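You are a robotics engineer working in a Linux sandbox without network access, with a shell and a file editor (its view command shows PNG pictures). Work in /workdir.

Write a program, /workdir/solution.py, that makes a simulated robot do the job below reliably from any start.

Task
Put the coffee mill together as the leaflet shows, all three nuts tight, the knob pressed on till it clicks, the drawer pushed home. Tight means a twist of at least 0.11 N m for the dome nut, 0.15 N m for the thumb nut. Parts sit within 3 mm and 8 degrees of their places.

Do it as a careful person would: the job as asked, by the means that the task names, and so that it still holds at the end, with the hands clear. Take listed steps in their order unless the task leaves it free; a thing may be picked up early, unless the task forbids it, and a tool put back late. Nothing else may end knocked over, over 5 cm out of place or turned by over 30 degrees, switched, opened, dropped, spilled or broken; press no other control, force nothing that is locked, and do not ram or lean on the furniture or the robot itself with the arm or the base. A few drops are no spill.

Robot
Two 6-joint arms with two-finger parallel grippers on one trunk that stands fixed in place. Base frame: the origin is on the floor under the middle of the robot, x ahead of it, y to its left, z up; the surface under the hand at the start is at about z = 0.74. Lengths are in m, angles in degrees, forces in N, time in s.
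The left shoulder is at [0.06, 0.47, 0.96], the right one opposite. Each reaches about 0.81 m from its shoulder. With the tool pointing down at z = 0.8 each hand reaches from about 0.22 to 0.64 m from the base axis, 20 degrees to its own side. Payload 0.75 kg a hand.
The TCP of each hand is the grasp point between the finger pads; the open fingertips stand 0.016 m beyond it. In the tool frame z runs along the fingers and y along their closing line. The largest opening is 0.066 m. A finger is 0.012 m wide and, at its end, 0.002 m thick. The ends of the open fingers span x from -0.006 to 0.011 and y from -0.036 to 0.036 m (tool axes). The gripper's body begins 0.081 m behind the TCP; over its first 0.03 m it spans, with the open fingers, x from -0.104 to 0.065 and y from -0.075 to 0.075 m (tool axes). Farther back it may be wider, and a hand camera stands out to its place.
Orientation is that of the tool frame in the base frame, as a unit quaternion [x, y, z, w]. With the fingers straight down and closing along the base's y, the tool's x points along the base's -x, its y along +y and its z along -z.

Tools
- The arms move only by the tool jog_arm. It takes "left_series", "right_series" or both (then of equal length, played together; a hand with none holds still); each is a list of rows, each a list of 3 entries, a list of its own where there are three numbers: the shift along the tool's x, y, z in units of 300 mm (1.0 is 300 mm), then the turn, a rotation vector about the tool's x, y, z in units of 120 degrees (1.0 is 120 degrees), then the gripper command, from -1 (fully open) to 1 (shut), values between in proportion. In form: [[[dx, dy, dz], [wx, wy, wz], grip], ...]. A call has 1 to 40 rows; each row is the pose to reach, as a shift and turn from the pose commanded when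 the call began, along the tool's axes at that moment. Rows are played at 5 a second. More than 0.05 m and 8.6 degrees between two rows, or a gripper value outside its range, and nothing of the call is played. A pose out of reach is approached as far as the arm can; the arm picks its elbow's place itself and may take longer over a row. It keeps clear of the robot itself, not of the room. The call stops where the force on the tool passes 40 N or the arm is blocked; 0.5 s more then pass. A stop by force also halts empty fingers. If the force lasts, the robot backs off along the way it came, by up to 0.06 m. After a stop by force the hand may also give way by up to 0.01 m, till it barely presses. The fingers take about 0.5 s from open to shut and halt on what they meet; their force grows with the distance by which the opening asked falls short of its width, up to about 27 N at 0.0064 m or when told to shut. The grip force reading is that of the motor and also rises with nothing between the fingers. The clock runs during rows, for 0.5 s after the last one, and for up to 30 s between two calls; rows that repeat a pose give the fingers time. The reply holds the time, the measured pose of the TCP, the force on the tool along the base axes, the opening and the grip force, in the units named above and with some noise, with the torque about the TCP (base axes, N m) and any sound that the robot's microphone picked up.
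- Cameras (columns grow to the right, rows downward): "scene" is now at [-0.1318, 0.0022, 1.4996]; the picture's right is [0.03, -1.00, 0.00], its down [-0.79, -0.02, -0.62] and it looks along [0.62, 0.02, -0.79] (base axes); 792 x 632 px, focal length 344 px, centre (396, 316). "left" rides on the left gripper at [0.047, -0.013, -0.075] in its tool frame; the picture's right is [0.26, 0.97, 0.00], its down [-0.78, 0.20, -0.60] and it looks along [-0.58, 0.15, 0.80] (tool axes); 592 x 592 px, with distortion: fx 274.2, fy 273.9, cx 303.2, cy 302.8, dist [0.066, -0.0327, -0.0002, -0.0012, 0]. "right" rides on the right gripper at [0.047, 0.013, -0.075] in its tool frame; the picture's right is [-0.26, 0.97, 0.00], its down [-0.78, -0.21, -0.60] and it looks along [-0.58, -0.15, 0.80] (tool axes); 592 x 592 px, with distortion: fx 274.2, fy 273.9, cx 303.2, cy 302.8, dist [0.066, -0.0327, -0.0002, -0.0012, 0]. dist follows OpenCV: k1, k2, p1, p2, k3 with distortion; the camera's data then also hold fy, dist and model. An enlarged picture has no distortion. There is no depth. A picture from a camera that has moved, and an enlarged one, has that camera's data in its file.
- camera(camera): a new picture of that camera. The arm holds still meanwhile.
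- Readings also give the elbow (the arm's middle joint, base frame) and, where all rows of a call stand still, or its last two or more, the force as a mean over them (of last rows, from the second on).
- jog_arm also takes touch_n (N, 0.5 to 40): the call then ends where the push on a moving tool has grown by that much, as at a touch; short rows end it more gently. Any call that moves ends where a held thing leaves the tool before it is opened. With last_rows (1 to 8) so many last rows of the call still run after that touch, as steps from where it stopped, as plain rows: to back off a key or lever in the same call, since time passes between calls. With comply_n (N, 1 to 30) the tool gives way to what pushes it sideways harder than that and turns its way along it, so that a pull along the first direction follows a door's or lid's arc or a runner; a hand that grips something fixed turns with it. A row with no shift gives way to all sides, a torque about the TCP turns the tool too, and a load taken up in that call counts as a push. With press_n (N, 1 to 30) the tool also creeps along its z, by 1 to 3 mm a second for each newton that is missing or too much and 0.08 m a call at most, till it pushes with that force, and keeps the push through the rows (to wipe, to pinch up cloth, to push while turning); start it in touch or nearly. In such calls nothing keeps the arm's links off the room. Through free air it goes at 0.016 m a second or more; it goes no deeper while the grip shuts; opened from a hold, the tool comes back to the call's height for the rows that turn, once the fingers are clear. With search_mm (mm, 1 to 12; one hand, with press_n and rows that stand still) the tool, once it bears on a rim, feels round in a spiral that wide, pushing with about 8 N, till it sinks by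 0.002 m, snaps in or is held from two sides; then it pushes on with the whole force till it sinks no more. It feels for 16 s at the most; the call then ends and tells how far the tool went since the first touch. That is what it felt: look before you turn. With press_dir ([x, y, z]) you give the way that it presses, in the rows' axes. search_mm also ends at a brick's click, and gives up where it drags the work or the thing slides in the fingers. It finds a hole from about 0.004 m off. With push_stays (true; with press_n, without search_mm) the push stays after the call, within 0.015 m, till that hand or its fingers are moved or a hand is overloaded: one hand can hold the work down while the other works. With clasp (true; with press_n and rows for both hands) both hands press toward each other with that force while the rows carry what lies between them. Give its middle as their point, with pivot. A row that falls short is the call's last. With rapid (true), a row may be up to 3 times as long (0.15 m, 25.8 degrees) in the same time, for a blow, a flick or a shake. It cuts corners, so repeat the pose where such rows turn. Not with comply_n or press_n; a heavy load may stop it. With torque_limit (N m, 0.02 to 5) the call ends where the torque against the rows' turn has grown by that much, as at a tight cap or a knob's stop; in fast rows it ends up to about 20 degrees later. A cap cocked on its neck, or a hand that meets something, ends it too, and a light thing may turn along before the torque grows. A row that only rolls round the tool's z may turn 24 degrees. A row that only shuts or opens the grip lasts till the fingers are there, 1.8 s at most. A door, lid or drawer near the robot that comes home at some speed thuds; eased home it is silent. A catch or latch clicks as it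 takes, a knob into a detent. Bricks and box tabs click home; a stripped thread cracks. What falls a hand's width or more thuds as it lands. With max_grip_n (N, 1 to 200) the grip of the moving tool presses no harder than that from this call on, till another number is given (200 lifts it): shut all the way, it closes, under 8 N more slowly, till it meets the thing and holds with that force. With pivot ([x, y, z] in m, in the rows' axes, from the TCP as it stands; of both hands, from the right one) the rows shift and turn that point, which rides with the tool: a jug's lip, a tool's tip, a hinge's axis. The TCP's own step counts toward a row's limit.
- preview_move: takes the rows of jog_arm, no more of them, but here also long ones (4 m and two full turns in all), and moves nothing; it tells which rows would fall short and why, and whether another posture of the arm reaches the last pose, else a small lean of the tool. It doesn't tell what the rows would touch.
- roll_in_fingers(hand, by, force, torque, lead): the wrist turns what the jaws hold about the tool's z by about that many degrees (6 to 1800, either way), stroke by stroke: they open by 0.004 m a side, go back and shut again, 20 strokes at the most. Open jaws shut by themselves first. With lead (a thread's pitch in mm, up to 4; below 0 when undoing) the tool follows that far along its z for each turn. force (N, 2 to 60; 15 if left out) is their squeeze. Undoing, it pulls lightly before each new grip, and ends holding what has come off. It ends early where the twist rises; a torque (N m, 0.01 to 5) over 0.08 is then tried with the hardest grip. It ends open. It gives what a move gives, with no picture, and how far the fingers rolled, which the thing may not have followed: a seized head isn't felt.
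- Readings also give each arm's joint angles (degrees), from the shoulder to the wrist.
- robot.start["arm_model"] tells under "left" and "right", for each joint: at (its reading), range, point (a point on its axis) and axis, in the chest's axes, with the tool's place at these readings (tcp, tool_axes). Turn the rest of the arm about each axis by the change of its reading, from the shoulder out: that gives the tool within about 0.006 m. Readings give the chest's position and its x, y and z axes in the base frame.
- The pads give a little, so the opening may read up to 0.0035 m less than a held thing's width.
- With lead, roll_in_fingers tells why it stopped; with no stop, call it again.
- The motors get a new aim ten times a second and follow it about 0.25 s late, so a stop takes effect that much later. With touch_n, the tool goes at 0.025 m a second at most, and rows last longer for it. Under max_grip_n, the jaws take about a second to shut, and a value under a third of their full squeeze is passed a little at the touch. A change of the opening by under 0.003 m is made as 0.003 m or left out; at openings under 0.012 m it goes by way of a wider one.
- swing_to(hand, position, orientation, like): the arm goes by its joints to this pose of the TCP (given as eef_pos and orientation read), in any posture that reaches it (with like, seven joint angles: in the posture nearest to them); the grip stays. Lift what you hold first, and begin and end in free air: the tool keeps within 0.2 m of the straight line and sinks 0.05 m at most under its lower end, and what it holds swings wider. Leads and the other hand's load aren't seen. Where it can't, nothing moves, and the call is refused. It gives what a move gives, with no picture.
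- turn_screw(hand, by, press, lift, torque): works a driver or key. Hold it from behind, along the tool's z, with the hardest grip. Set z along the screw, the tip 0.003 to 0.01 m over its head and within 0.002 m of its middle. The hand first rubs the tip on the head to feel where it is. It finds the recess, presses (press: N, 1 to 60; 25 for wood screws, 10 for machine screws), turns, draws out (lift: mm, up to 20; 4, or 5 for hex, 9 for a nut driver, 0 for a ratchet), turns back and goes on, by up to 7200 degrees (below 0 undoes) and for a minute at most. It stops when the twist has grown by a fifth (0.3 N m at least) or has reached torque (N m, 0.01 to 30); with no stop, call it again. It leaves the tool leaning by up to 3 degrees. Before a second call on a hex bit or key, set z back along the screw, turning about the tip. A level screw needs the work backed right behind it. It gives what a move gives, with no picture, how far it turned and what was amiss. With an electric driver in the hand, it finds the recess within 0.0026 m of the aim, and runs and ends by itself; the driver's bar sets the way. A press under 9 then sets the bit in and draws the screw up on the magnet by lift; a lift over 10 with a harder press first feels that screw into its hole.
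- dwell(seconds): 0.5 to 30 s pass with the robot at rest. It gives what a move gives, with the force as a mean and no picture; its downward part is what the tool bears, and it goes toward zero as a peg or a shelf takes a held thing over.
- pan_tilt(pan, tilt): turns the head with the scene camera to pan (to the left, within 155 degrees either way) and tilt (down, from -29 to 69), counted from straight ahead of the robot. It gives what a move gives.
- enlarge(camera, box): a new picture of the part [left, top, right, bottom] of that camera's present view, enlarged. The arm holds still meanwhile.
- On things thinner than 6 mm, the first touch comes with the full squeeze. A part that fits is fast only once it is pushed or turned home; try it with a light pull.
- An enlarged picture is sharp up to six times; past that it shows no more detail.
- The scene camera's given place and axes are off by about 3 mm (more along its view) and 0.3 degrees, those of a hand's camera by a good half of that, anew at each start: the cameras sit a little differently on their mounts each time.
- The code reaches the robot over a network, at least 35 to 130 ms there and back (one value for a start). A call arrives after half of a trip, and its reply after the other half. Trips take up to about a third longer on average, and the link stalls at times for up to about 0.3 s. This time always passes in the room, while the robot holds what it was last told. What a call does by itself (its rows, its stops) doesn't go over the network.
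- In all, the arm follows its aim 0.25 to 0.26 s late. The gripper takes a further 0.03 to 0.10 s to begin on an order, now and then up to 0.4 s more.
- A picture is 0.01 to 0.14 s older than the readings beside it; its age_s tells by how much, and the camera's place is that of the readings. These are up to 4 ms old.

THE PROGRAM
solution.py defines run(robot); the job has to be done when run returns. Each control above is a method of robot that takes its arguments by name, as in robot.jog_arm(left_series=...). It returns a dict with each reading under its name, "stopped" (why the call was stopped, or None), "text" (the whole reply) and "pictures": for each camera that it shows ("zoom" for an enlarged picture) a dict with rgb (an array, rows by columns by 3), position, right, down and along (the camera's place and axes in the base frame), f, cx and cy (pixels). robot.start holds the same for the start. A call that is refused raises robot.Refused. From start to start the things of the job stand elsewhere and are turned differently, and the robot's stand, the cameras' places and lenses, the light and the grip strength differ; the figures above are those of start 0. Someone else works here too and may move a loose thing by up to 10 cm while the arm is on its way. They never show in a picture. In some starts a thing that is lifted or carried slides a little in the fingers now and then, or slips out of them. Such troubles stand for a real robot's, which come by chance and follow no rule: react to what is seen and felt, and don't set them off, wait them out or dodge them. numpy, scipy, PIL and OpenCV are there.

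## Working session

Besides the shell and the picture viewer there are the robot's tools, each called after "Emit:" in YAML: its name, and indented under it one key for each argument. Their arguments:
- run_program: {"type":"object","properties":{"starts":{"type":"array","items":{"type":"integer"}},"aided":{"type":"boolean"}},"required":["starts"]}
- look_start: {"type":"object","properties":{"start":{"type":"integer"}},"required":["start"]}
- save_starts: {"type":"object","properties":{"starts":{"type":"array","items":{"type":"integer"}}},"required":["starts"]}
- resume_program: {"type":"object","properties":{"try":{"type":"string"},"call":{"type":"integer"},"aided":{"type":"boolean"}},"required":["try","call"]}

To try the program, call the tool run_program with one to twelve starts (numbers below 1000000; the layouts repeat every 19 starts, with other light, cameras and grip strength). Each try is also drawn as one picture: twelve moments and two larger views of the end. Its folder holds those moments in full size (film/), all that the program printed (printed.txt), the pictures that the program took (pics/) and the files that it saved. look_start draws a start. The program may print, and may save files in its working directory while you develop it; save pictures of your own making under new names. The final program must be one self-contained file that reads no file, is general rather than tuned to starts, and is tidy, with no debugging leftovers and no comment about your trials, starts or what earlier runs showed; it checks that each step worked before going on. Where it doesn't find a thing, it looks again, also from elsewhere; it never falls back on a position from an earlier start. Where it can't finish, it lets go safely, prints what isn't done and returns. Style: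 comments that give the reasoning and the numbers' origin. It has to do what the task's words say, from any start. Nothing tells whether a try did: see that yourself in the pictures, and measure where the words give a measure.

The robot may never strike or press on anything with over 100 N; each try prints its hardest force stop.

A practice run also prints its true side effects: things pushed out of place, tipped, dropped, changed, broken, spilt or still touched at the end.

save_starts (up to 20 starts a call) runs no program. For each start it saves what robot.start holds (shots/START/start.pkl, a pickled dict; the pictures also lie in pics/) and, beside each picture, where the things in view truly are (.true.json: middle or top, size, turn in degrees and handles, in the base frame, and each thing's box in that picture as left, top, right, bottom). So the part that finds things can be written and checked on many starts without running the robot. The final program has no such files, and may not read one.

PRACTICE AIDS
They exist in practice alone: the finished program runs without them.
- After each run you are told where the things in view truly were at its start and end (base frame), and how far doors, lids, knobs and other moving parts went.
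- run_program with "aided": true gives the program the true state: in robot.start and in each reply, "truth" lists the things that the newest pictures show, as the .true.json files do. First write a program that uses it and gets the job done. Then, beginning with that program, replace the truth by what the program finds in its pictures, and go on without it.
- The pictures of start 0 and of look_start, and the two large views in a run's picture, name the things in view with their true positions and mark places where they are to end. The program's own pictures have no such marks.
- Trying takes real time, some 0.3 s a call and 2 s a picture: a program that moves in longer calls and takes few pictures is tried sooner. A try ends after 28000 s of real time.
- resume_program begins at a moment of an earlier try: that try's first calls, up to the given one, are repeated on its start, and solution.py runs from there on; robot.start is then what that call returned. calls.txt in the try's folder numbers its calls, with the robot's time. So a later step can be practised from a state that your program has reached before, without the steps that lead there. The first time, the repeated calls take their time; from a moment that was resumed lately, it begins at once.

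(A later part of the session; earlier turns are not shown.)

```bash
cd /workdir; cat src/c_vision.py
```

```text
# ---------------------------------------------------------------- pictures

class Picture:
    """A picture without distortion. given is the camera's pose as told, pose as it is believed to be."""

    def __init__(self, data):
        self.rgb = np.ascontiguousarray(data["rgb"])
        self.f, self.centre = data["f"], np.array([data["cx"], data["cy"]], float)
        if data.get("dist") is not None:
            lens = np.array([[self.f, 0, self.centre[0]], [0, data["fy"], self.centre[1]], [0, 0, 1]])
            ideal = np.array([[self.f, 0, self.centre[0]], [0, self.f, self.centre[1]], [0, 0, 1]])
            self.rgb = cv2.undistort(self.rgb, lens, np.array(data["dist"]), None, ideal)
        # The given centre counts from the picture's corner, array indices from the first pixel's middle.
        self.centre = self.centre - 0.5
        axes = np.array([data["right"], data["down"], data["along"]]).T
        self.pose = self.given = pose(Rotation.from_matrix(axes).as_matrix(), data["position"])
        self.size = np.array(self.rgb.shape[1::-1])
        self._slopes = self._maps = None

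    def pixels(self, points):
        """Pixels of points that are given in the camera's frame."""
        return self.f * points[..., :2] / np.maximum(points[..., 2:], 1e-3) + self.centre

    def rays(self, pixels):
        flat = (np.asarray(pixels, float) - self.centre) / self.f
        return np.concatenate([flat, np.ones_like(flat[..., :1])], -1)

    def slopes(self):
        """Colour gradients along x and y, in units of the picture's grain."""
        if self._slopes is None:
            # A logarithm makes an edge in the shade count like one in the light.
            smooth = np.log(cv2.GaussianBlur(self.rgb.astype(np.float32), (0, 0), 1.0) + 25)
            grey = smooth.mean(2, keepdims=True)
            smooth = grey + 1.5 * (smooth - grey)
            gx, gy = cv2.Scharr(smooth, -1, 1, 0) / 32, cv2.Scharr(smooth, -1, 0, 1) / 32
            grain = max(np.median(np.sqrt((gx ** 2 + gy ** 2).sum(2))), 0.004)
            self._slopes = gx / grain, gy / grain
        return self._slopes

    def edge_maps(self, blur):
        """For eight directions, how surely an edge with that normal runs near each pixel."""
        if self._maps is None:
            gx, gy = self.slopes()
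            across = [np.sqrt(((gx * np.cos(a) + gy * np.sin(a)) ** 2).sum(2))
                      for a in np.arange(8, dtype=np.float32) * np.pi / 8]
            net = [np.maximum(across[k] - 1.2 * across[(k + 4) % 8] - 0.7, 0) for k in range(8)]
            self._maps = {0: np.array([n / (n + 3) for n in net], np.float32)}
        if blur not in self._maps:
            disc = cv2.getStructuringElement(cv2.MORPH_ELLIPSE, (2 * (blur // 2) + 1,) * 2)
            self._maps[blur] = np.array([cv2.GaussianBlur(cv2.dilate(m, disc), (0, 0), blur / 2)
                                         for m in self._maps[0]])
        return self._maps[blur]

    def profiles(self, pixels, normals, reach):
        """Edge strength along each normal, in half pixels from -reach to reach."""
        along = np.arange(-reach, reach + 0.25, 0.5)
        tangents = normals[:, ::-1] * [-1, 1]
        total = 0
        for side in (-2, 0, 2):
            at = (pixels + side * tangents)[:, None] + along[None, :, None] * normals[:, None]
            at = at.astype(np.float32)
            gx, gy = (cv2.remap(g, at[..., 0], at[..., 1], cv2.INTER_LINEAR) for g in self.slopes())
            total = total + gx * normals[:, None, :1] + gy * normals[:, None, 1:]
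        return along, np.sqrt((total ** 2).sum(2)) / 3


# ---------------------------------------------------------------- fitting

class Sight:
    """One shape in one picture. place(x) gives the shape's pose in the camera's frame for the
    unknowns x; screens lists (shape, place, margin) of the things that may hide it."""

    def __init__(self, picture, shape, place, screens=(), solid=True):
        self.picture, self.shape, self.place = picture, shape, place
        self.screens = [(shape, place, -0.15 * MM)] * solid + list(screens)
        self.support = 0.0

    def sample(self, x, most=400):
        """Choose the edge points that are in view for the unknowns x."""
        here = self.place(x)
        points, tangents = self.shape.outline(inv(here)[:3, 3])
        seen = carry(here, points)
        pixels = self.picture.pixels(seen)
        keep = (seen[:, 2] > 0.02) & (pixels > 4).all(1) & (pixels < self.picture.size - 5).all(1)
        for shape, place, margin in self.screens:
            back = inv(place(x))
            keep[keep] = ~shape.hides(back[:3, 3], carry(back, seen[keep]), margin)
        index = np.flatnonzero(keep)
        # Points closer than 3 px tell the same thing twice.
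        length = np.linalg.norm(self.picture.pixels(carry(here, points[index] + tangents[index] * MM))
                                - pixels[index], axis=1) * self.shape.step
        spacing = max(3.0, length.sum() / most)
        count = np.floor(np.cumsum(np.minimum(length / spacing, 1)) + 1e-6)
        index = index[np.diff(count, prepend=0) > 0]
        self.index = index
        self.points, self.tangents = points[index], tangents[index]

    def linearise(self, x, steps):
        """Pixels, normals, and the pixels' change for each of the steps of the unknowns."""
        here = self.place(x)
        pixels = self.picture.pixels(carry(here, self.points))
        along = self.picture.pixels(carry(here, self.points + self.tangents * 1e-4)) - pixels
        normals = along[:, ::-1] * [1, -1] / (np.linalg.norm(along, axis=1, keepdims=True) + 1e-12)
        rates = [self.picture.pixels(carry(self.place(x + 0.01 * step), self.points)) - pixels
                 for step in steps]
        return pixels, normals, np.stack(rates, -1) * 100


def search(sights, x, steps, tries=3000):
    """Coarse fit: draw guesses some steps around x, keep those whose edges meet the picture's, draw closer."""
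    rng = np.random.default_rng(0)
    parts = []
    for sight in sights:
        sight.sample(x, 150)
        if len(sight.points):
            pixels, normals, rates = sight.linearise(x, steps)
            bins = np.round(np.arctan2(normals[:, 1], normals[:, 0]) / (np.pi / 8)).astype(int) % 8
            parts.append((sight.picture, pixels, bins, rates.astype(np.float32)))
    if not parts:
        return x
    moment = sum(np.einsum("nik,nil->kl", r, r) for *_, r in parts) / sum(len(r) for *_, r in parts)
    guesses = rng.normal(size=(tries, len(steps))) * 1.2
    first = np.sqrt(np.trace(moment)) / 5
    for blur in [b for b in (16, 8, 4) if b <= 1.5 * first] + [2, 2, 0]:
        score = -0.004 * (guesses ** 2).sum(1)
        for picture, pixels, bins, rates in parts:
            at = np.rint(pixels + np.einsum("nik,gk->gni", rates, guesses.astype(np.float32))).astype(int)
            at = np.clip(at, 0, picture.size - 1)
            score += picture.edge_maps(blur)[bins, at[..., 1], at[..., 0]].sum(1) / sum(len(p[1]) for p in parts)
        best = guesses[np.argsort(-score)[:tries // 30]]
        # New guesses move the edges by about half the blur, and far more in ways that hardly move them.
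        scatter = np.linalg.inv(moment * len(steps) / max(blur * 0.7, 1.2) ** 2 + np.eye(len(steps)) * 4)
        guesses = np.repeat(best, 30, 0)
        guesses[np.arange(len(guesses)) % 30 > 0] += rng.multivariate_normal(
            np.zeros(len(steps)), scatter, len(best) * 29, method="cholesky")
    return x + best[0] @ steps


def refine(sights, x, spread, reaches=(5, 4, 3, 2, 2, 1.5)):
    """Fine fit: pull each edge point to the likeliest edge on its normal, by robust least squares.
    Returns the unknowns and their covariance, and leaves in each sight the share of its
    points that found an edge."""
    for reach in reaches:
        matrix, vector = np.eye(len(x)), -x / spread
        for sight in sights:
            sight.sample(x)
            sight.support = 0.0
            if len(sight.points) < 4:
                continue
            pixels, normals, rates = sight.linearise(x, np.diag(spread))
            along, strength = sight.picture.profiles(pixels, normals, 2 * reach)
            left, middle, right = strength[:, :-2], strength[:, 1:-1], strength[:, 2:]
            merit = np.where((middle >= left) & (middle > right), np.maximum(middle - 1.2, 0), 0)
            merit = merit / (merit + 3) * np.exp(-0.5 * (along[1:-1] / reach) ** 2)
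            pick = (np.arange(len(merit)), merit.argmax(1))
            bend = np.minimum(left[pick] - 2 * middle[pick] + right[pick], -1e-6)
            error = along[1:-1][pick[1]] + np.clip(0.25 * (left[pick] - right[pick]) / bend, -0.3, 0.3)
            weight = merit[pick] / (1 + (2 * error / reach) ** 2)
            sight.support = float(np.mean((merit[pick] > 0.15) & (np.abs(error) < 2)))
            sight.found = pixels + error[:, None] * normals, weight
            # Neighbours err alike, so a point counts as a measure good to only about 3 px.
            rows = np.einsum("ni,nik->nk", normals, rates) / 3
            matrix += rows.T @ (rows * weight[:, None])
            vector += rows.T @ (weight * error / 3)
        x = x + np.linalg.solve(matrix, vector) * spread
    return x, np.linalg.inv(matrix) * np.outer(spread, spread)
```

```bash
cd /workdir; cat src/d_parts.py
```

```text
# ---------------------------------------------------------------- the parts and the hand
# All sizes were measured by fitting these models to close pictures. Each part's origin is the
# middle of its underside as it sits in the mill.

def case_shape():
    """x runs along the studs; the drawer's opening faces -y."""
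    s = Shape(1.5).rectangle(-86, 86, -66, 66, 80).rectangle(-86, 86, -66, 66, 72.5)
    s.rectangle(-23.6, 23.6, -23.6, 23.6, 80).rectangle(-16, 16, -16, 16, 72).circle(10.3, 72.3)
    s.rectangle(-87.6, 87.6, -67.4, 67.4, 6.5).block(-87.6, 87.6, -67.4, 67.4, 0, 6.5)
    s.loop((-29, -62, 8), (-29, -62, 45), (29, -62, 45), (29, -62, 8)).block(-82, 82, -62, 62, 6.5, 72)
    for side in (-1, 1):
        s.block(23.6 * side, 86 * side, -66, 66, 72.5, 80).block(-25, 25, 23.6 * side, 66 * side, 72.5, 80)
        s.drum(3, 80, 3, 92, (70 * side, 0), (True, False)).circle(2.1, 93, (70 * side, 0))
        s.line((82 * side, -62, 8), (82 * side, -62, 72)).line((82 * side, 62, 8), (82 * side, 62, 72))
    return s


def cone_shape():
    s = Shape(0.7).drum(4, 0, 4, 8, rims=(True, False)).drum(12, 8, 14, 14, rims=(False, False))
    s.drum(14, 14, 6.8, 29.5, rims=(False, True)).drum(3.9, 29.5, 3.9, 88, rims=(True, False))
    return s.box(-3, 3, -3, 3, 88, 101).drum(2.75, 101, 2.75, 111, rims=(False, False)).circle(1.8, 112)


def hopper_shape():
    """x runs along the ears, y along the bridge that carries the middle ring."""
    s = Shape(1.0).drum(25, 0, 25, 14, rims=(True, False)).drum(25, 14, 41, 38, rims=(False, True), wall=3.5)
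    s.circle(37.5, 38).drum(11, 29, 11, 38, rims=(False, True)).circle(7.7, 38)
    for a, b in product((-1, 1), repeat=2):
        s.line((3.2 * a, 11 * b, 38), (3.2 * a, 36 * b, 38))
        s.line((24 * a, 10.5 * b, 3), (81 * a, 10.5 * b, 3)).line((24 * a, 10.5 * b, 0), (81 * a, 10.5 * b, 0))
        s.line((81 * a, 0, 3), (81 * a, 10.5 * b, 3))
    s.circle(4, 3, (70, 0)).circle(4, 3, (-70, 0))
    return s.block(-81, 81, -10.5, 10.5, 0, 3).block(-3.2, 3.2, -36, 36, 33, 38)


def crank_shape():
    """x runs from the hub to the pin."""
    s = Shape(0.7).box(-8.8, 8.8, -8.8, 8.8, 0, 10).rectangle(-3.5, 3.5, -3.5, 3.5, 10)
    s.box(8.8, 65, -5.3, 5.3, 0, 8).drum(8.7, 0, 8.7, 10, (72, 0))
    return s.drum(3.3, 10, 3.3, 23.5, (72, 0), (True, False)).circle(2.4, 25, (72, 0))


def drawer_shape():
    """The origin is under the back of the front panel; the box runs along +y."""
    s = Shape(1.0).box(-28.3, 28.3, 0, 86.5, 0, 33).rectangle(-24.3, 24.3, 0, 82.5, 33)
    return s.box(-33, 33, -7.4, 0, 0, 40).block(-7, 7, -25, -7.4, 13, 27)


def knob_shape():
    s = Shape().drum(9.3, 0, 10, 14).drum(10, 14, 13.2, 18.7, rims=(False, False))
    return s.drum(13.2, 18.7, 14.2, 28, rims=(False, False)).drum(14.2, 28, 9.2, 34, rims=(False, True))


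def finger_shape():
    """The finger on the tool's +y side, with y counted from its pad."""
    s = Shape(1.0).line((7.3, 0, 15.6), (-0.9, -0.1, 15.3)).line((-0.9, -0.1, 15.3), (-24.8, 6.5, -50.5))
    s.line((8.2, 3.2, 15.5), (16.4, 19.7, -24))
    s.solid([*product((-2, 8.5), (0, 3), (16,)), *product((-16, 17), (1, 20), (-24,)),
             *product((-27, 25), (6, 27), (-58,))])
    return s.block(-27, 25, 2, 30, -81, -58)


FINGER = finger_shape()
# The gripper's body as the task gives it, the hand camera before it and the wrist behind it.
HAND = Shape().block(-104, 65, -75, 75, -111, -81).block(32, 64, -28, 28, -81, -64).block(-104, 50, -50, 50, -230, -111)
FOREARM = Shape().block(-35, 35, -35, 35, -30, 310)  # from the elbow along z
PAD = np.array([2, 0, 11]) * MM  # the middle of the fingers' last centimetre

ALL_ROUND = range(0, 360, 15)
TILTS = (-30, -15, 0, 10, 20, 30, 40, 48)  # beyond 48 degrees the gripper's body meets the table
STEEP_TILTS = range(-90, 91, 10)
Grip = namedtuple("Grip", "tool width cost")


def grips(site, width, turns=ALL_ROUND, tilts=TILTS, cost=0.0, pad=PAD):
    """Tool poses in a part's frame that put the pads on both sides of site (mm). The closing line is
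    level: along y, turned about z. The fingers point down, tilted about that line. With the usual
    tilts the site is raised, so that the fingertips stay as high as they are when upright."""
    found = []
    for turn, tilt in product(turns, tilts):
        tool = spin(z=turn * DEG) @ spin(y=np.pi - tilt * DEG) @ shift(*-pad)
        dip = -carry(tool, FINGER.corners)[:, 2].min() - 5 * MM if tilts is TILTS else 0
        found.append(Grip(shift(*np.array(site) * MM + dip * UP) @ tool, width * MM, cost))
    return found


class Kind:
    """period is the turn about z after which the part is the same again, 0 if it is round."""

    def __init__(self, name, shape, period=0, holds=()):
        self.name, self.shape, self.period, self.grips = name, shape, period * DEG, holds
        self.tools = np.array([grip.tool for grip in holds])

    def twins(self, p):
        """The poses that come to the same thing."""
        return [p @ spin(z=a) for a in np.arange(0, 2 * np.pi - 1e-6, self.period or 15 * DEG)]

    def nearest(self, goal, p):
        """The twin of goal that is least turned from p."""
        yaw = yaw_of(inv(goal) @ p)
        return goal @ spin(z=yaw - wrap(yaw, self.period) if self.period else yaw)


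# The case is held between the wall of its recess and the long edge of its top.
CASE = Kind("case", case_shape(), 360,
            [grip for y in (-44.8, 44.8) for grip in grips((0, y, 79), 42.4, (0, 180))])
CONE = Kind("cone burr", cone_shape(), 90,
            grips((0, 0, 80), 7.8) + grips((0, 0, 55), 7.8, tilts=STEEP_TILTS, cost=1))
RING = Kind("ring burr", Shape(0.7).box(-23, 23, -23, 23, 0, 8).drum(20.7, 8, 20.7, 22).circle(17, 22), 90,
            grips((0, 0, 17), 41.4))
HOPPER = Kind("hopper", hopper_shape(), 180, grips((0, 0, 34), 22, (60, 75, 90, 105, 120, 240, 255, 270, 285, 300)))
# A nut is turned about the tool's z, so it has to be held on that axis.
ON_AXIS = PAD * [0, 1, 1]
THUMB_NUT = Kind("thumb nut", Shape().drum(7.2, 0, 7.2, 8, rims=(True, False)).drum(10.45, 8, 10.45, 22).circle(4.1, 22),
                 holds=grips((0, 0, 16), 20.9, pad=ON_AXIS))
BUSH = Kind("bush", Shape().drum(6.9, 0, 6.9, 9, rims=(True, False)).drum(11, 9, 11, 18).circle(5.05, 18),
            holds=grips((0, 0, 15), 22))
SPRING = Kind("spring", Shape().drum(7.3, 1, 7.3, 14.5).circle(4.6, 15), holds=grips((0, 0, 10), 14.6))
COLLAR = Kind("collar", Shape().drum(15.7, 0, 15.7, 9).circle(5, 9),
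              holds=grips((0, 0, 7), 31.4))
CRANK = Kind("crank", crank_shape(), 360, grips((0, 0, 7), 17.6, (0, 180)))
DOME_NUT = Kind("dome nut", Shape().drum(12, 0, 12, 9.5).drum(12, 9.5, 11, 13, rims=(False, True)).block(-4, 4, -4, 4, 13, 15),
                holds=grips((0, 0, 7.5), 24, pad=ON_AXIS))
KNOB = Kind("knob", knob_shape(), holds=grips((0, 0, 25), 28.4, tilts=STEEP_TILTS))
DRAWER = Kind("drawer", drawer_shape(), 360, grips((0, 24, 25), 56.6, (90, 270)))
# What only stands in the way: the block that the parts came on, with its pegs, and the leaflet.
BLOCK = Kind("parts block", Shape(1.5).box(-70, 70, -24, 24, 0, 14).block(-60, 60, -5, 5, 14, 24), 180)
LEAFLET = Kind("leaflet", Shape(4).solid([(x, *yz) for x in (-210, 210) for yz in ((-96, 0), (30, 265), (96, 0))]), 360)
```

```bash
cd /workdir; cat src/e_arm.py src/f_bench.py
```

```text
# ---------------------------------------------------------------- arms

class Linkage:
    """Kinematics of one arm: waist, shoulder, elbow and a ball wrist (roll, pitch, roll)."""

    JOINTS = [0, 1, 3, 4, 5, 6]  # the third of the seven readings is a dummy

    def __init__(self, model, chest):
        at = np.array(model["at"]) * DEG
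        points = np.array(model["point"]) + chest
        self.shoulder = points[1]
        self.upper = norm(points[3] - points[1])
        self.fore = norm(points[5] - points[3])
        self.hand = norm(np.array(model["tcp"]) + chest - points[5])
        # The upper arm is cranked forward by this angle.
        self.crank = np.arctan2(norm((points[3] - points[1])[:2]), (points[3] - points[1])[2]) - at[1]
        # The left arm counts its turning joints the other way round.
        way = np.sign(model["axis"][0][2])
        self.signs = np.array([way, 1, 1, way, 1, way])
        self.limits = np.array(model["range"])[self.JOINTS].T * DEG

    def frames(self, q):
        """Poses of the forearm, from the elbow along z, and of the tool."""
        q = q * self.signs
        waist = rot((0, 0, q[0]))
        elbow = self.shoulder + waist @ rot((0, q[1] + self.crank, 0))[:, 2] * self.upper
        fore = waist @ rot((0, q[1] + q[2], 0))
        tool = fore @ rot((0, 0, q[3])) @ rot((0, q[4], 0)) @ rot((0, 0, q[5]))
        return pose(fore, elbow), pose(tool, elbow + fore[:, 2] * self.fore + tool[:, 2] * self.hand)

    def forward(self, q):
        return self.frames(q)[1]

    def inverse(self, tools):
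        """Joint angles for any array of tool poses, elbow up and forearm least rolled; NaN out of reach."""
        x, y, z = np.moveaxis(tools[..., :3, 3] - tools[..., :3, 2] * self.hand - self.shoulder, -1, 0)
        span = np.sqrt(x * x + y * y + z * z)
        span = np.where((span > 0.1) & (span < self.upper + self.fore), span, np.nan)
        lift = np.arccos((self.upper ** 2 + span ** 2 - self.fore ** 2) / (2 * self.upper * span))
        elbow = np.arccos((span ** 2 - self.upper ** 2 - self.fore ** 2) / (2 * self.upper * self.fore)) + self.crank
        waist, shoulder = np.arctan2(y, x), np.arctan2(np.hypot(x, y), z) - lift - self.crank
        rest = about(1, -shoulder - elbow) @ about(2, -waist) @ tools[..., :3, :3]
        roll = wrap(np.arctan2(rest[..., 1, 2], rest[..., 0, 2]), np.pi)
        rest = about(2, -roll) @ rest
        pitch, turn = np.arctan2(rest[..., 0, 2], rest[..., 2, 2]), np.arctan2(rest[..., 1, 0], rest[..., 1, 1])
        return np.stack([waist, shoulder, elbow, roll, pitch, turn], -1) * self.signs

    def margin(self, q):
        """How far the posture is from the joints' ends, a stretched elbow and a straight wrist. Near a
        straight wrist the robot may choose the posture with the forearm turned over."""
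        ends = np.minimum(q - self.limits[0], self.limits[1] - q).min(-1) - 3 * DEG
        return np.min([ends, q[..., 2] - self.crank - 6 * DEG, q[..., 4] - 12 * DEG, 85 * DEG - abs(q[..., 3])], 0)


class Arm:
    """One arm. pose and posture are the true ones, as far as the calibration knows them."""

    ROW_SHIFT, ROW_TURN = 0.045, 8 * DEG  # just under the robot's limits for one row
    OPEN = 0.066
    SHOULDER = np.array([0, -1, 0, 0, 0, 0])  # the change of posture that raises the whole arm
    # How far the command has to lead each joint before it follows, backward and forward
    # (measured by stepping each joint). The shoulder also sags under the arm's weight.
    STICKING = np.array([[-0.15, -1.3, -0.4, -0.25, -0.25, -0.25], [0.15, 0.5, 0.4, 0.25, 0.25, 0.25]]) * DEG
    # In a free descent the command is up to 10 mm ahead; 3 mm more is a push of about 8 N.
    FIRM = 13 * MM
    parent = None

    def __init__(self, robot, side):
        start = robot.start
        self.robot, self.side = robot, side
        self.links = Linkage(start["arm_model"][side], np.array(start["chest position"]))
        self.zero = np.zeros(6)  # true joint angles less the read ones
        self.note(start)
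        self.command, self.opening = self.read.copy(), self.OPEN
        self.lens = Picture(start["pictures"][side])
        self.given_mount = inv(self.read) @ self.lens.given
        self.mount = self.fit_mount(self.lens)

    def fit_mount(self, picture):
        """The camera's true place on the hand, from the fingers' edges. It is given about 2 mm off."""
        spread = np.array([2 * MM] * 3 + [0.17 * DEG] * 3)
        sights = [Sight(picture, FINGER, lambda x, at=at: inv(nudged(self.given_mount, x)) @ at, solid=False)
                  for _, at in self.pieces(np.eye(4), self.gap)[:2]]
        return nudged(self.given_mount, refine(sights, search(sights, np.zeros(6), np.diag(spread)), spread)[0])

    def note(self, reply):
        side = self.side
        self.joints = np.array(reply[side + "_joint angles"])[Linkage.JOINTS] * DEG
        self.gap, self.force = reply[side + "_finger_gap"], np.array(reply[side + "_wrist_force"])
        self.torque = np.array(reply[side + "_torque"])
        self.stopped, self.text = reply["stopped"], reply["text"]
        self.settle(pose(Rotation.from_quat(reply[side + "_orientation"]).as_matrix(), reply[side + "_eef_pos"]))

    def settle(self, read):
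        self.read = read
        self.pose = self.local = self.corrected(read, self.joints, self.zero)
        # The pose is given more finely than the joint angles.
        exact, rough = self.links.inverse(self.pose), self.joints + self.zero
        self.posture = exact if np.abs(exact - rough).max() < DEG else rough

    def corrected(self, read, joints, zero):
        return self.links.forward(joints + zero) @ inv(self.links.forward(joints)) @ read

    @staticmethod
    def pieces(tool, gap):
        """The fingers and the hand, as (shape, pose)."""
        return [(FINGER, tool @ np.diag([1, side, 1, 1]) @ shift(y=gap / 2)) for side in (1, -1)] + [(HAND, tool)]

    def strain(self, tools):
        """How awkward each tool pose is; infinite out of reach. The arm errs most along the line from
        its shoulder, the more the farther it is stretched, so the jaws had best close across that line."""
        q = self.links.inverse(tools) - self.zero
        bend = q[..., 2] - self.links.crank
        strain = (np.maximum(50 * DEG - bend, 0) / (25 * DEG)) ** 2 + (q[..., 3] / (50 * DEG)) ** 2 \
            + (np.maximum(35 * DEG - q[..., 4], 0) / (20 * DEG)) ** 2 + (q[..., 5] / (110 * DEG)) ** 2
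        return np.where(self.links.margin(q) > 8 * DEG, strain, np.inf)

    def reach(self, tool):
        q = self.links.inverse(tool)
        if not self.links.margin(q - self.zero) > 0:
            raise Trouble(f"the {self.side} hand cannot reach there")
        return q

    # -------- moves

    def play(self, commands, **options):
        """Send commanded poses, adding rows where a step is too long. Tells whether all were played."""
        poses = []
        for goal in commands:
            last = poses[-1] if poses else self.command
            step = offset(last, goal)
            poses += between(last, goal, int(max(norm(step[:3]) / self.ROW_SHIFT, norm(step[3:]) / self.ROW_TURN)) + 1)
        grip = float(np.clip(1 - 2 * self.opening / self.OPEN, -1, 1))
        for first in range(0, len(poses), 40):
            batch = poses[first:first + 40]
            moves = [inv(self.command) @ p for p in batch]
            rows = [[(m[:3, 3] / 0.3).tolist(), (rotvec(m) / (120 * DEG)).tolist(), grip] for m in moves]
            self.note(self.robot.jog_arm(**{self.side + "_series": rows}, **options))
            self.command = batch[-1]
            if self.stopped or "out of reach" in self.text:
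                self.command = self.read.copy()
                return False
        return True

    def follow(self, postures, speed=0.2):
        """Pass through the postures, setting off and arriving gently: the soft joints would swing."""
        postures = np.array([self.posture, *postures])
        poses = [self.links.forward(q) for q in postures]
        steps = [offset(a, b) for a, b in zip(poses, poses[1:])]
        # A turn of one radian takes as long as 0.28 m of way.
        length = np.r_[0, np.cumsum([max(norm(s[:3]), 0.28 * norm(s[3:]), 1e-6) for s in steps])]
        rows = int(length[-1] / speed * 5) + 4
        pace = np.minimum(np.minimum(np.arange(rows) + 0.5, rows - np.arange(rows) - 0.5), 3.5)
        marks = np.r_[0, np.cumsum(pace)] / pace.sum() * length[-1]
        path = np.array([np.interp(marks, length, joint) for joint in postures.T]).T
        change = np.diff(path, axis=0)
        share = np.minimum(np.abs(change) / np.abs(change).max(1, keepdims=True).clip(1e-9) * 5, 1)
        lead = np.where(change > 0, self.STICKING[1], self.STICKING[0]) * share
        if not self.play([self.links.forward(q) for q in path[1:] + lead - self.zero]):
            raise Trouble(f"the {self.side} arm was stopped on its way ({self.stopped})")

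    def line(self, goal, speed=0.1):
        """Go straight to a tool pose, or as far toward it as the arm reaches."""
        postures = self.links.inverse(np.array(between(self.pose, goal, 12)))
        self.follow(postures[np.cumprod(self.links.margin(postures - self.zero) > 0) > 0], speed)

    def rise(self, height):
        self.line(shift(z=height) @ self.pose)

    def set_opening(self, opening):
        self.opening = min(opening, self.OPEN)
        self.play([self.command])

    def push(self, way):
        """How far the command is ahead of the tool along way: friction, and what the tool presses on."""
        return (self.command[:3, 3] - self.read[:3, 3]) @ way

    def miss(self, goal, point):
        """What is missing for a point of the tool to be where it is at the goal."""
        return carry(goal, point) - carry(self.pose, point)

    def nudge(self, move, turn=(0, 0, 0), point=(0, 0, 0), **options):
        """Shift the command, and turn it about a point of the tool."""
        pivot = self.command[:3, 3] + self.pose[:3, :3] @ point
        return self.play([nudged(self.command, np.r_[move, turn], pivot)], **options)

    def creep(self, goal, point=PAD, way=-UP, near=0.7 * MM, guided=False):
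        """Bring a point of the tool to its place at the goal in ever shorter steps along way, and tell
        how far short it stopped.

        A joint that changes its direction first sticks, so the arm is only exact while it keeps going
        one way. The sideways miss is mended as it goes, at first in full and then by 0.45 of it a
        step, because each step adds 0.5 mm of scatter. Where something guides the part, pushing
        against that would only jam it."""
        for count in range(30):
            miss = self.miss(goal, point)
            left = miss @ way
            print('   creep', (miss / MM).round(1), (offset(self.pose, goal)[3:] / DEG).round(1), 'lead', (self.command[:3, 3] - self.read[:3, 3]) / MM, 'f', self.force)  # dev
            if left < near or self.push(way) > self.FIRM:
                break
            across, turn = miss - left * way, offset(self.pose, goal)[3:]
            gain = 0.2 if guided else 0.9 if count == 0 or norm(across) > 3 * MM else 0.45
            turn = turn * (0.8 if norm(turn) > 0.8 * DEG and not guided else 0.3)
            if not self.nudge(way * np.clip(0.45 * left, 1.8 * MM, 18 * MM) + gain * across, turn, point):
                break
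        return self.miss(goal, point) @ way


# ---------------------------------------------------------------- what the robot knows

class Thing:
    """A thing on the table, in a hand or in the mill. local is its pose in its parent's frame."""

    def __init__(self, kind, local=None):
        self.kind, self.local, self.parent = kind, local, None

    @property
    def pose(self):
        return self.local if self.parent is None else self.parent.pose @ self.local

    @property
    def piece(self):
        return self.kind.shape, self.pose

    @property
    def corners(self):
        return carry(self.pose, self.kind.shape.corners)

    def attach(self, parent):
        self.local = self.pose if parent is None else inv(parent.pose) @ self.pose
        self.parent = parent

    def rides_on(self, other):
        return self is other or self.parent is other or isinstance(self.parent, Thing) and self.parent.rides_on(other)


class Doubt:
    """How far a thing may be from where it is believed: shifts in mm and turns in degrees about
    the pivot, all in its parent's frame."""

    def __init__(self, thing, shifts, turns, pivot=None):
        self.thing, self.pivot = thing, pivot
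        six = np.r_[np.ones(3) * shifts * MM, np.ones(3) * turns * DEG]
        self.axes, self.spread = np.eye(6)[six > 0], six[six > 0]

    def local(self, x):
        return nudged(self.thing.local, x @ self.axes, self.pivot)


class Bench:
    """The things and the arms: measures them, and moves the arms clear of them."""

    # The robot's own platform overhangs the table, and a wall stands close on its right.
    PLATFORM_X, PLATFORM_Z, WALL_Y = 0.185, 0.83, -0.6

    def __init__(self, robot):
        self.robot = robot
        self.arms = [Arm(robot, side) for side in ("left", "right")]
        self.things = []

    @property
    def placed(self):
        return [thing for thing in self.things if thing.local is not None]

    def other(self, arm):
        return self.arms[arm is self.arms[0]]

    # -------- measuring

    def snap(self, arm, points=None):
        """A picture by the hand camera, enlarged round the points if there are any."""
        if points is None:
            picture = Picture(self.robot.camera(camera=arm.side)["pictures"][arm.side])
        else:
            pixels = arm.lens.pixels(carry(inv(arm.pose @ arm.mount), points))
            # Enlarging by more than six shows no more detail.
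            size = int(np.clip(np.ptp(pixels, axis=0).max() + 16, arm.lens.size[0] / 6, arm.lens.size[0]))
            corner = np.clip((pixels.min(0) + pixels.max(0) - size) / 2, 0, arm.lens.size - size).astype(int)
            box = [*corner.tolist(), *(corner + size).tolist()]
            picture = Picture(self.robot.enlarge(camera=arm.side, box=box)["pictures"]["zoom"])
        arm.settle(picture.given @ inv(arm.given_mount))
        picture.pose = arm.pose @ arm.mount
        return picture

    def measure(self, pictures, doubts):
        """Fit the doubted things, with all that rides on them, to the pictures. Tells for each of them
        what share of its edges was found."""
        ends = np.cumsum([len(doubt.spread) for doubt in doubts])
        slots = {doubt.thing: (doubt, slice(end - len(doubt.spread), end)) for doubt, end in zip(doubts, ends)}
        spread = np.concatenate([doubt.spread for doubt in doubts])

        def where(thing, x):
            local = slots[thing][0].local(x[slots[thing][1]]) if thing in slots else thing.local
            return local if thing.parent is None else where(thing.parent, x) @ local

        sights = {thing: [] for thing in self.placed if any(thing.rides_on(root) for root in slots)}
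        for picture in pictures:
            back = inv(picture.pose)
            places = {thing: lambda x, thing=thing, back=back: back @ where(thing, x) for thing in self.placed}
            hands = [(shape, lambda x, at=back @ at: at, MM) for arm in self.arms
                     for shape, at in arm.pieces(arm.pose, arm.gap)[:2]]
            for thing, own in sights.items():
                screens = [(t.kind.shape, place, 0.4 * MM) for t, place in places.items() if t is not thing]
                own.append(Sight(picture, thing.kind.shape, places[thing], screens + hands))
        x = np.zeros(len(spread))
        for root, (_, slot) in slots.items():
            riders = [sight for thing, own in sights.items() if thing.rides_on(root) for sight in own]
            x = search(riders, x, np.diag(spread)[slot])
        x, _ = refine(sum(sights.values(), []), x, spread)
        self.fitted(pictures, sights, x, slots)  # dev
        for thing, (doubt, slot) in slots.items():
            thing.local = doubt.local(x[slot])
        return {thing: np.average([s.support for s in own], weights=[len(s.points) + 1e-6 for s in own])
                for thing, own in sights.items()}

    # -------- keeping clear

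    def obstacles(self, *but):
        return [thing.piece for thing in self.placed if not any(thing.rides_on(other) for other in but)]

    def clearance(self, arm, q, gap, obstacles, enough):
        """Room round an arm with its load: to the table, and to everything else."""
        forearm, tool = arm.links.frames(q)
        pieces = arm.pieces(tool, gap) + [(FOREARM, forearm)]
        pieces += [(thing.kind.shape, tool @ thing.local) for thing in self.things if thing.parent is arm]
        x, y, z = np.vstack([carry(at, shape.corners) for shape, at in pieces]).T
        room = min(np.maximum(x - self.PLATFORM_X, z - self.PLATFORM_Z).min(), y.min() - self.WALL_Y, enough)
        return z.min() - TABLE, gap_between(pieces, obstacles, room)

    def travel(self, arm, tool, alone=True):
        """Take an arm to a tool pose by its joints, raised as far as it takes to pass over everything.
        It always ends by lowering, which leaves the shoulder ready for a descent."""
        other = self.other(arm)
        if alone and norm(other.pose[:3, 3] - self.parking(other)[:3, 3]) > 0.05:
            self.park(other)
        first, last = arm.posture, arm.reach(tool)
        obstacles = self.obstacles(arm) + other.pieces(other.pose, other.gap)
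        # On the way the arm may be up to 25 mm off its path.
        wanted = min(0.025, *(min(self.clearance(arm, q, arm.gap, obstacles, 0.03)) - 0.004 for q in (first, last)))
        for rises in sorted(product((0, 8, 16, 26), (4, 10, 18, 26)), key=sum):
            corners = [first, first + arm.SHOULDER * rises[0] * DEG, last + arm.SHOULDER * rises[1] * DEG, last]
            path = np.vstack([np.linspace(a, b, int(np.abs((b - a) * [1, 1, 1, 0.5, 0.5, 0.25]).max() / DEG / 3) + 2)[1:]
                              for a, b in zip(corners, corners[1:])])
            if all(min(self.clearance(arm, q, arm.gap, obstacles, 0.03)) > wanted for q in path):
                return arm.follow(path)
        raise Trouble(f"no free way for the {arm.side} arm")

    @staticmethod
    def parking(arm):
        """High up beside the work, where the hand hides nothing from the scene camera."""
        return standing(0.4, 0.43 * np.sign(arm.links.shoulder[1]), TABLE + 0.31) @ spin(y=np.pi)

    def park(self, arm):
        self.travel(arm, self.parking(arm), alone=False)

    def viewpoint(self, arm, point, distance, turn=0.0, tilt=20 * DEG):
        """A tool pose that points at point from a distance, with its azimuth about turn off the
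        line from the shoulder and about that tilt."""
        way = point - arm.links.shoulder
        wishes = sorted(product(np.arange(-90, 91, 15) * DEG, np.arange(-20, 61, 10) * DEG),
                        key=lambda w: 0.5 * (w[0] - turn) ** 2 + (w[1] - tilt) ** 2)
        obstacles = self.obstacles(arm)
        for azimuth, lean in wishes:
            tool = standing(*point, np.arctan2(way[1], way[0]) + azimuth) @ spin(y=np.pi - lean) @ shift(z=-distance)
            if arm.strain(tool) < 2.5 and min(self.clearance(arm, arm.reach(tool), arm.OPEN, obstacles, 0.05)) > 0.04:
                return tool
        return None

    # -------- calibration

    def calibrate(self, case):
        """The joints read up to a few degrees wrong, by the same amount throughout. Each hand looks at
        the case from three sides; the offsets are those that make all views agree that it stands
        level on the table, near where the scene camera saw it."""
        seen, views = case.local, []
        for arm in self.arms:
            count = 0
            for turn, tilt in ((0, 25), (45, 15), (-45, 30), (0, 10), (20, 40)):
                tool = self.viewpoint(arm, carry(case.local, [0, 0, 0.08]), 0.15, turn * DEG, tilt * DEG)
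                if count == 3 or tool is None:
                    break
                self.travel(arm, tool)
                picture, before = self.snap(arm), case.local
                wrist = carry(arm.pose, [0, 0, -arm.links.hand])
                doubt = Doubt(case, 4, 1.0, carry(before, [0, 0, 0.08])) if count else Doubt(case, 6, 3, wrist)
                support = self.measure([picture], [doubt])[case]
                found, case.local = inv(arm.pose) @ case.local, before
                if support > 0.6:
                    count += 1
                    views.append((arm, arm.read, arm.joints, found))
                    case.local = self.solve_offsets(views, seen)
            if count < 2:
                raise Trouble(f"the {arm.side} camera does not make out the case")

    def solve_offsets(self, views, seen):
        def case_at(x):
            return nudged(seen, np.r_[x[12:14], 0, 0, 0, x[14]])

        def errors(x):
            zeros = dict(zip(self.arms, x[:12].reshape(2, 6)))
            misses = [offset(case_at(x), arm.corrected(read, joints, zeros[arm]) @ found)
                      for arm, read, joints, found in views]
            # A view is good to about 1 mm and 0.35 degrees.
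            return np.r_[x / spread, np.ravel(np.array(misses) / ([MM] * 3 + [0.35 * DEG] * 3))]

        spread = np.r_[np.tile([0.5, 0.5, 0.5, 3, 3, 3], 2) * DEG, 5 * MM, 5 * MM, DEG]
        result = least_squares(errors, np.zeros(15), x_scale=spread, loss="soft_l1", f_scale=2)
        print('calib', (result.x[:12] / DEG).round(2), (result.x[12:14] / MM).round(1), result.fun[15:].reshape(-1, 6)[-1].round(1))  # dev
        for arm, zero in zip(self.arms, result.x[:12].reshape(2, 6)):
            arm.zero = zero
            arm.settle(arm.read)
        return case_at(result.x)
```

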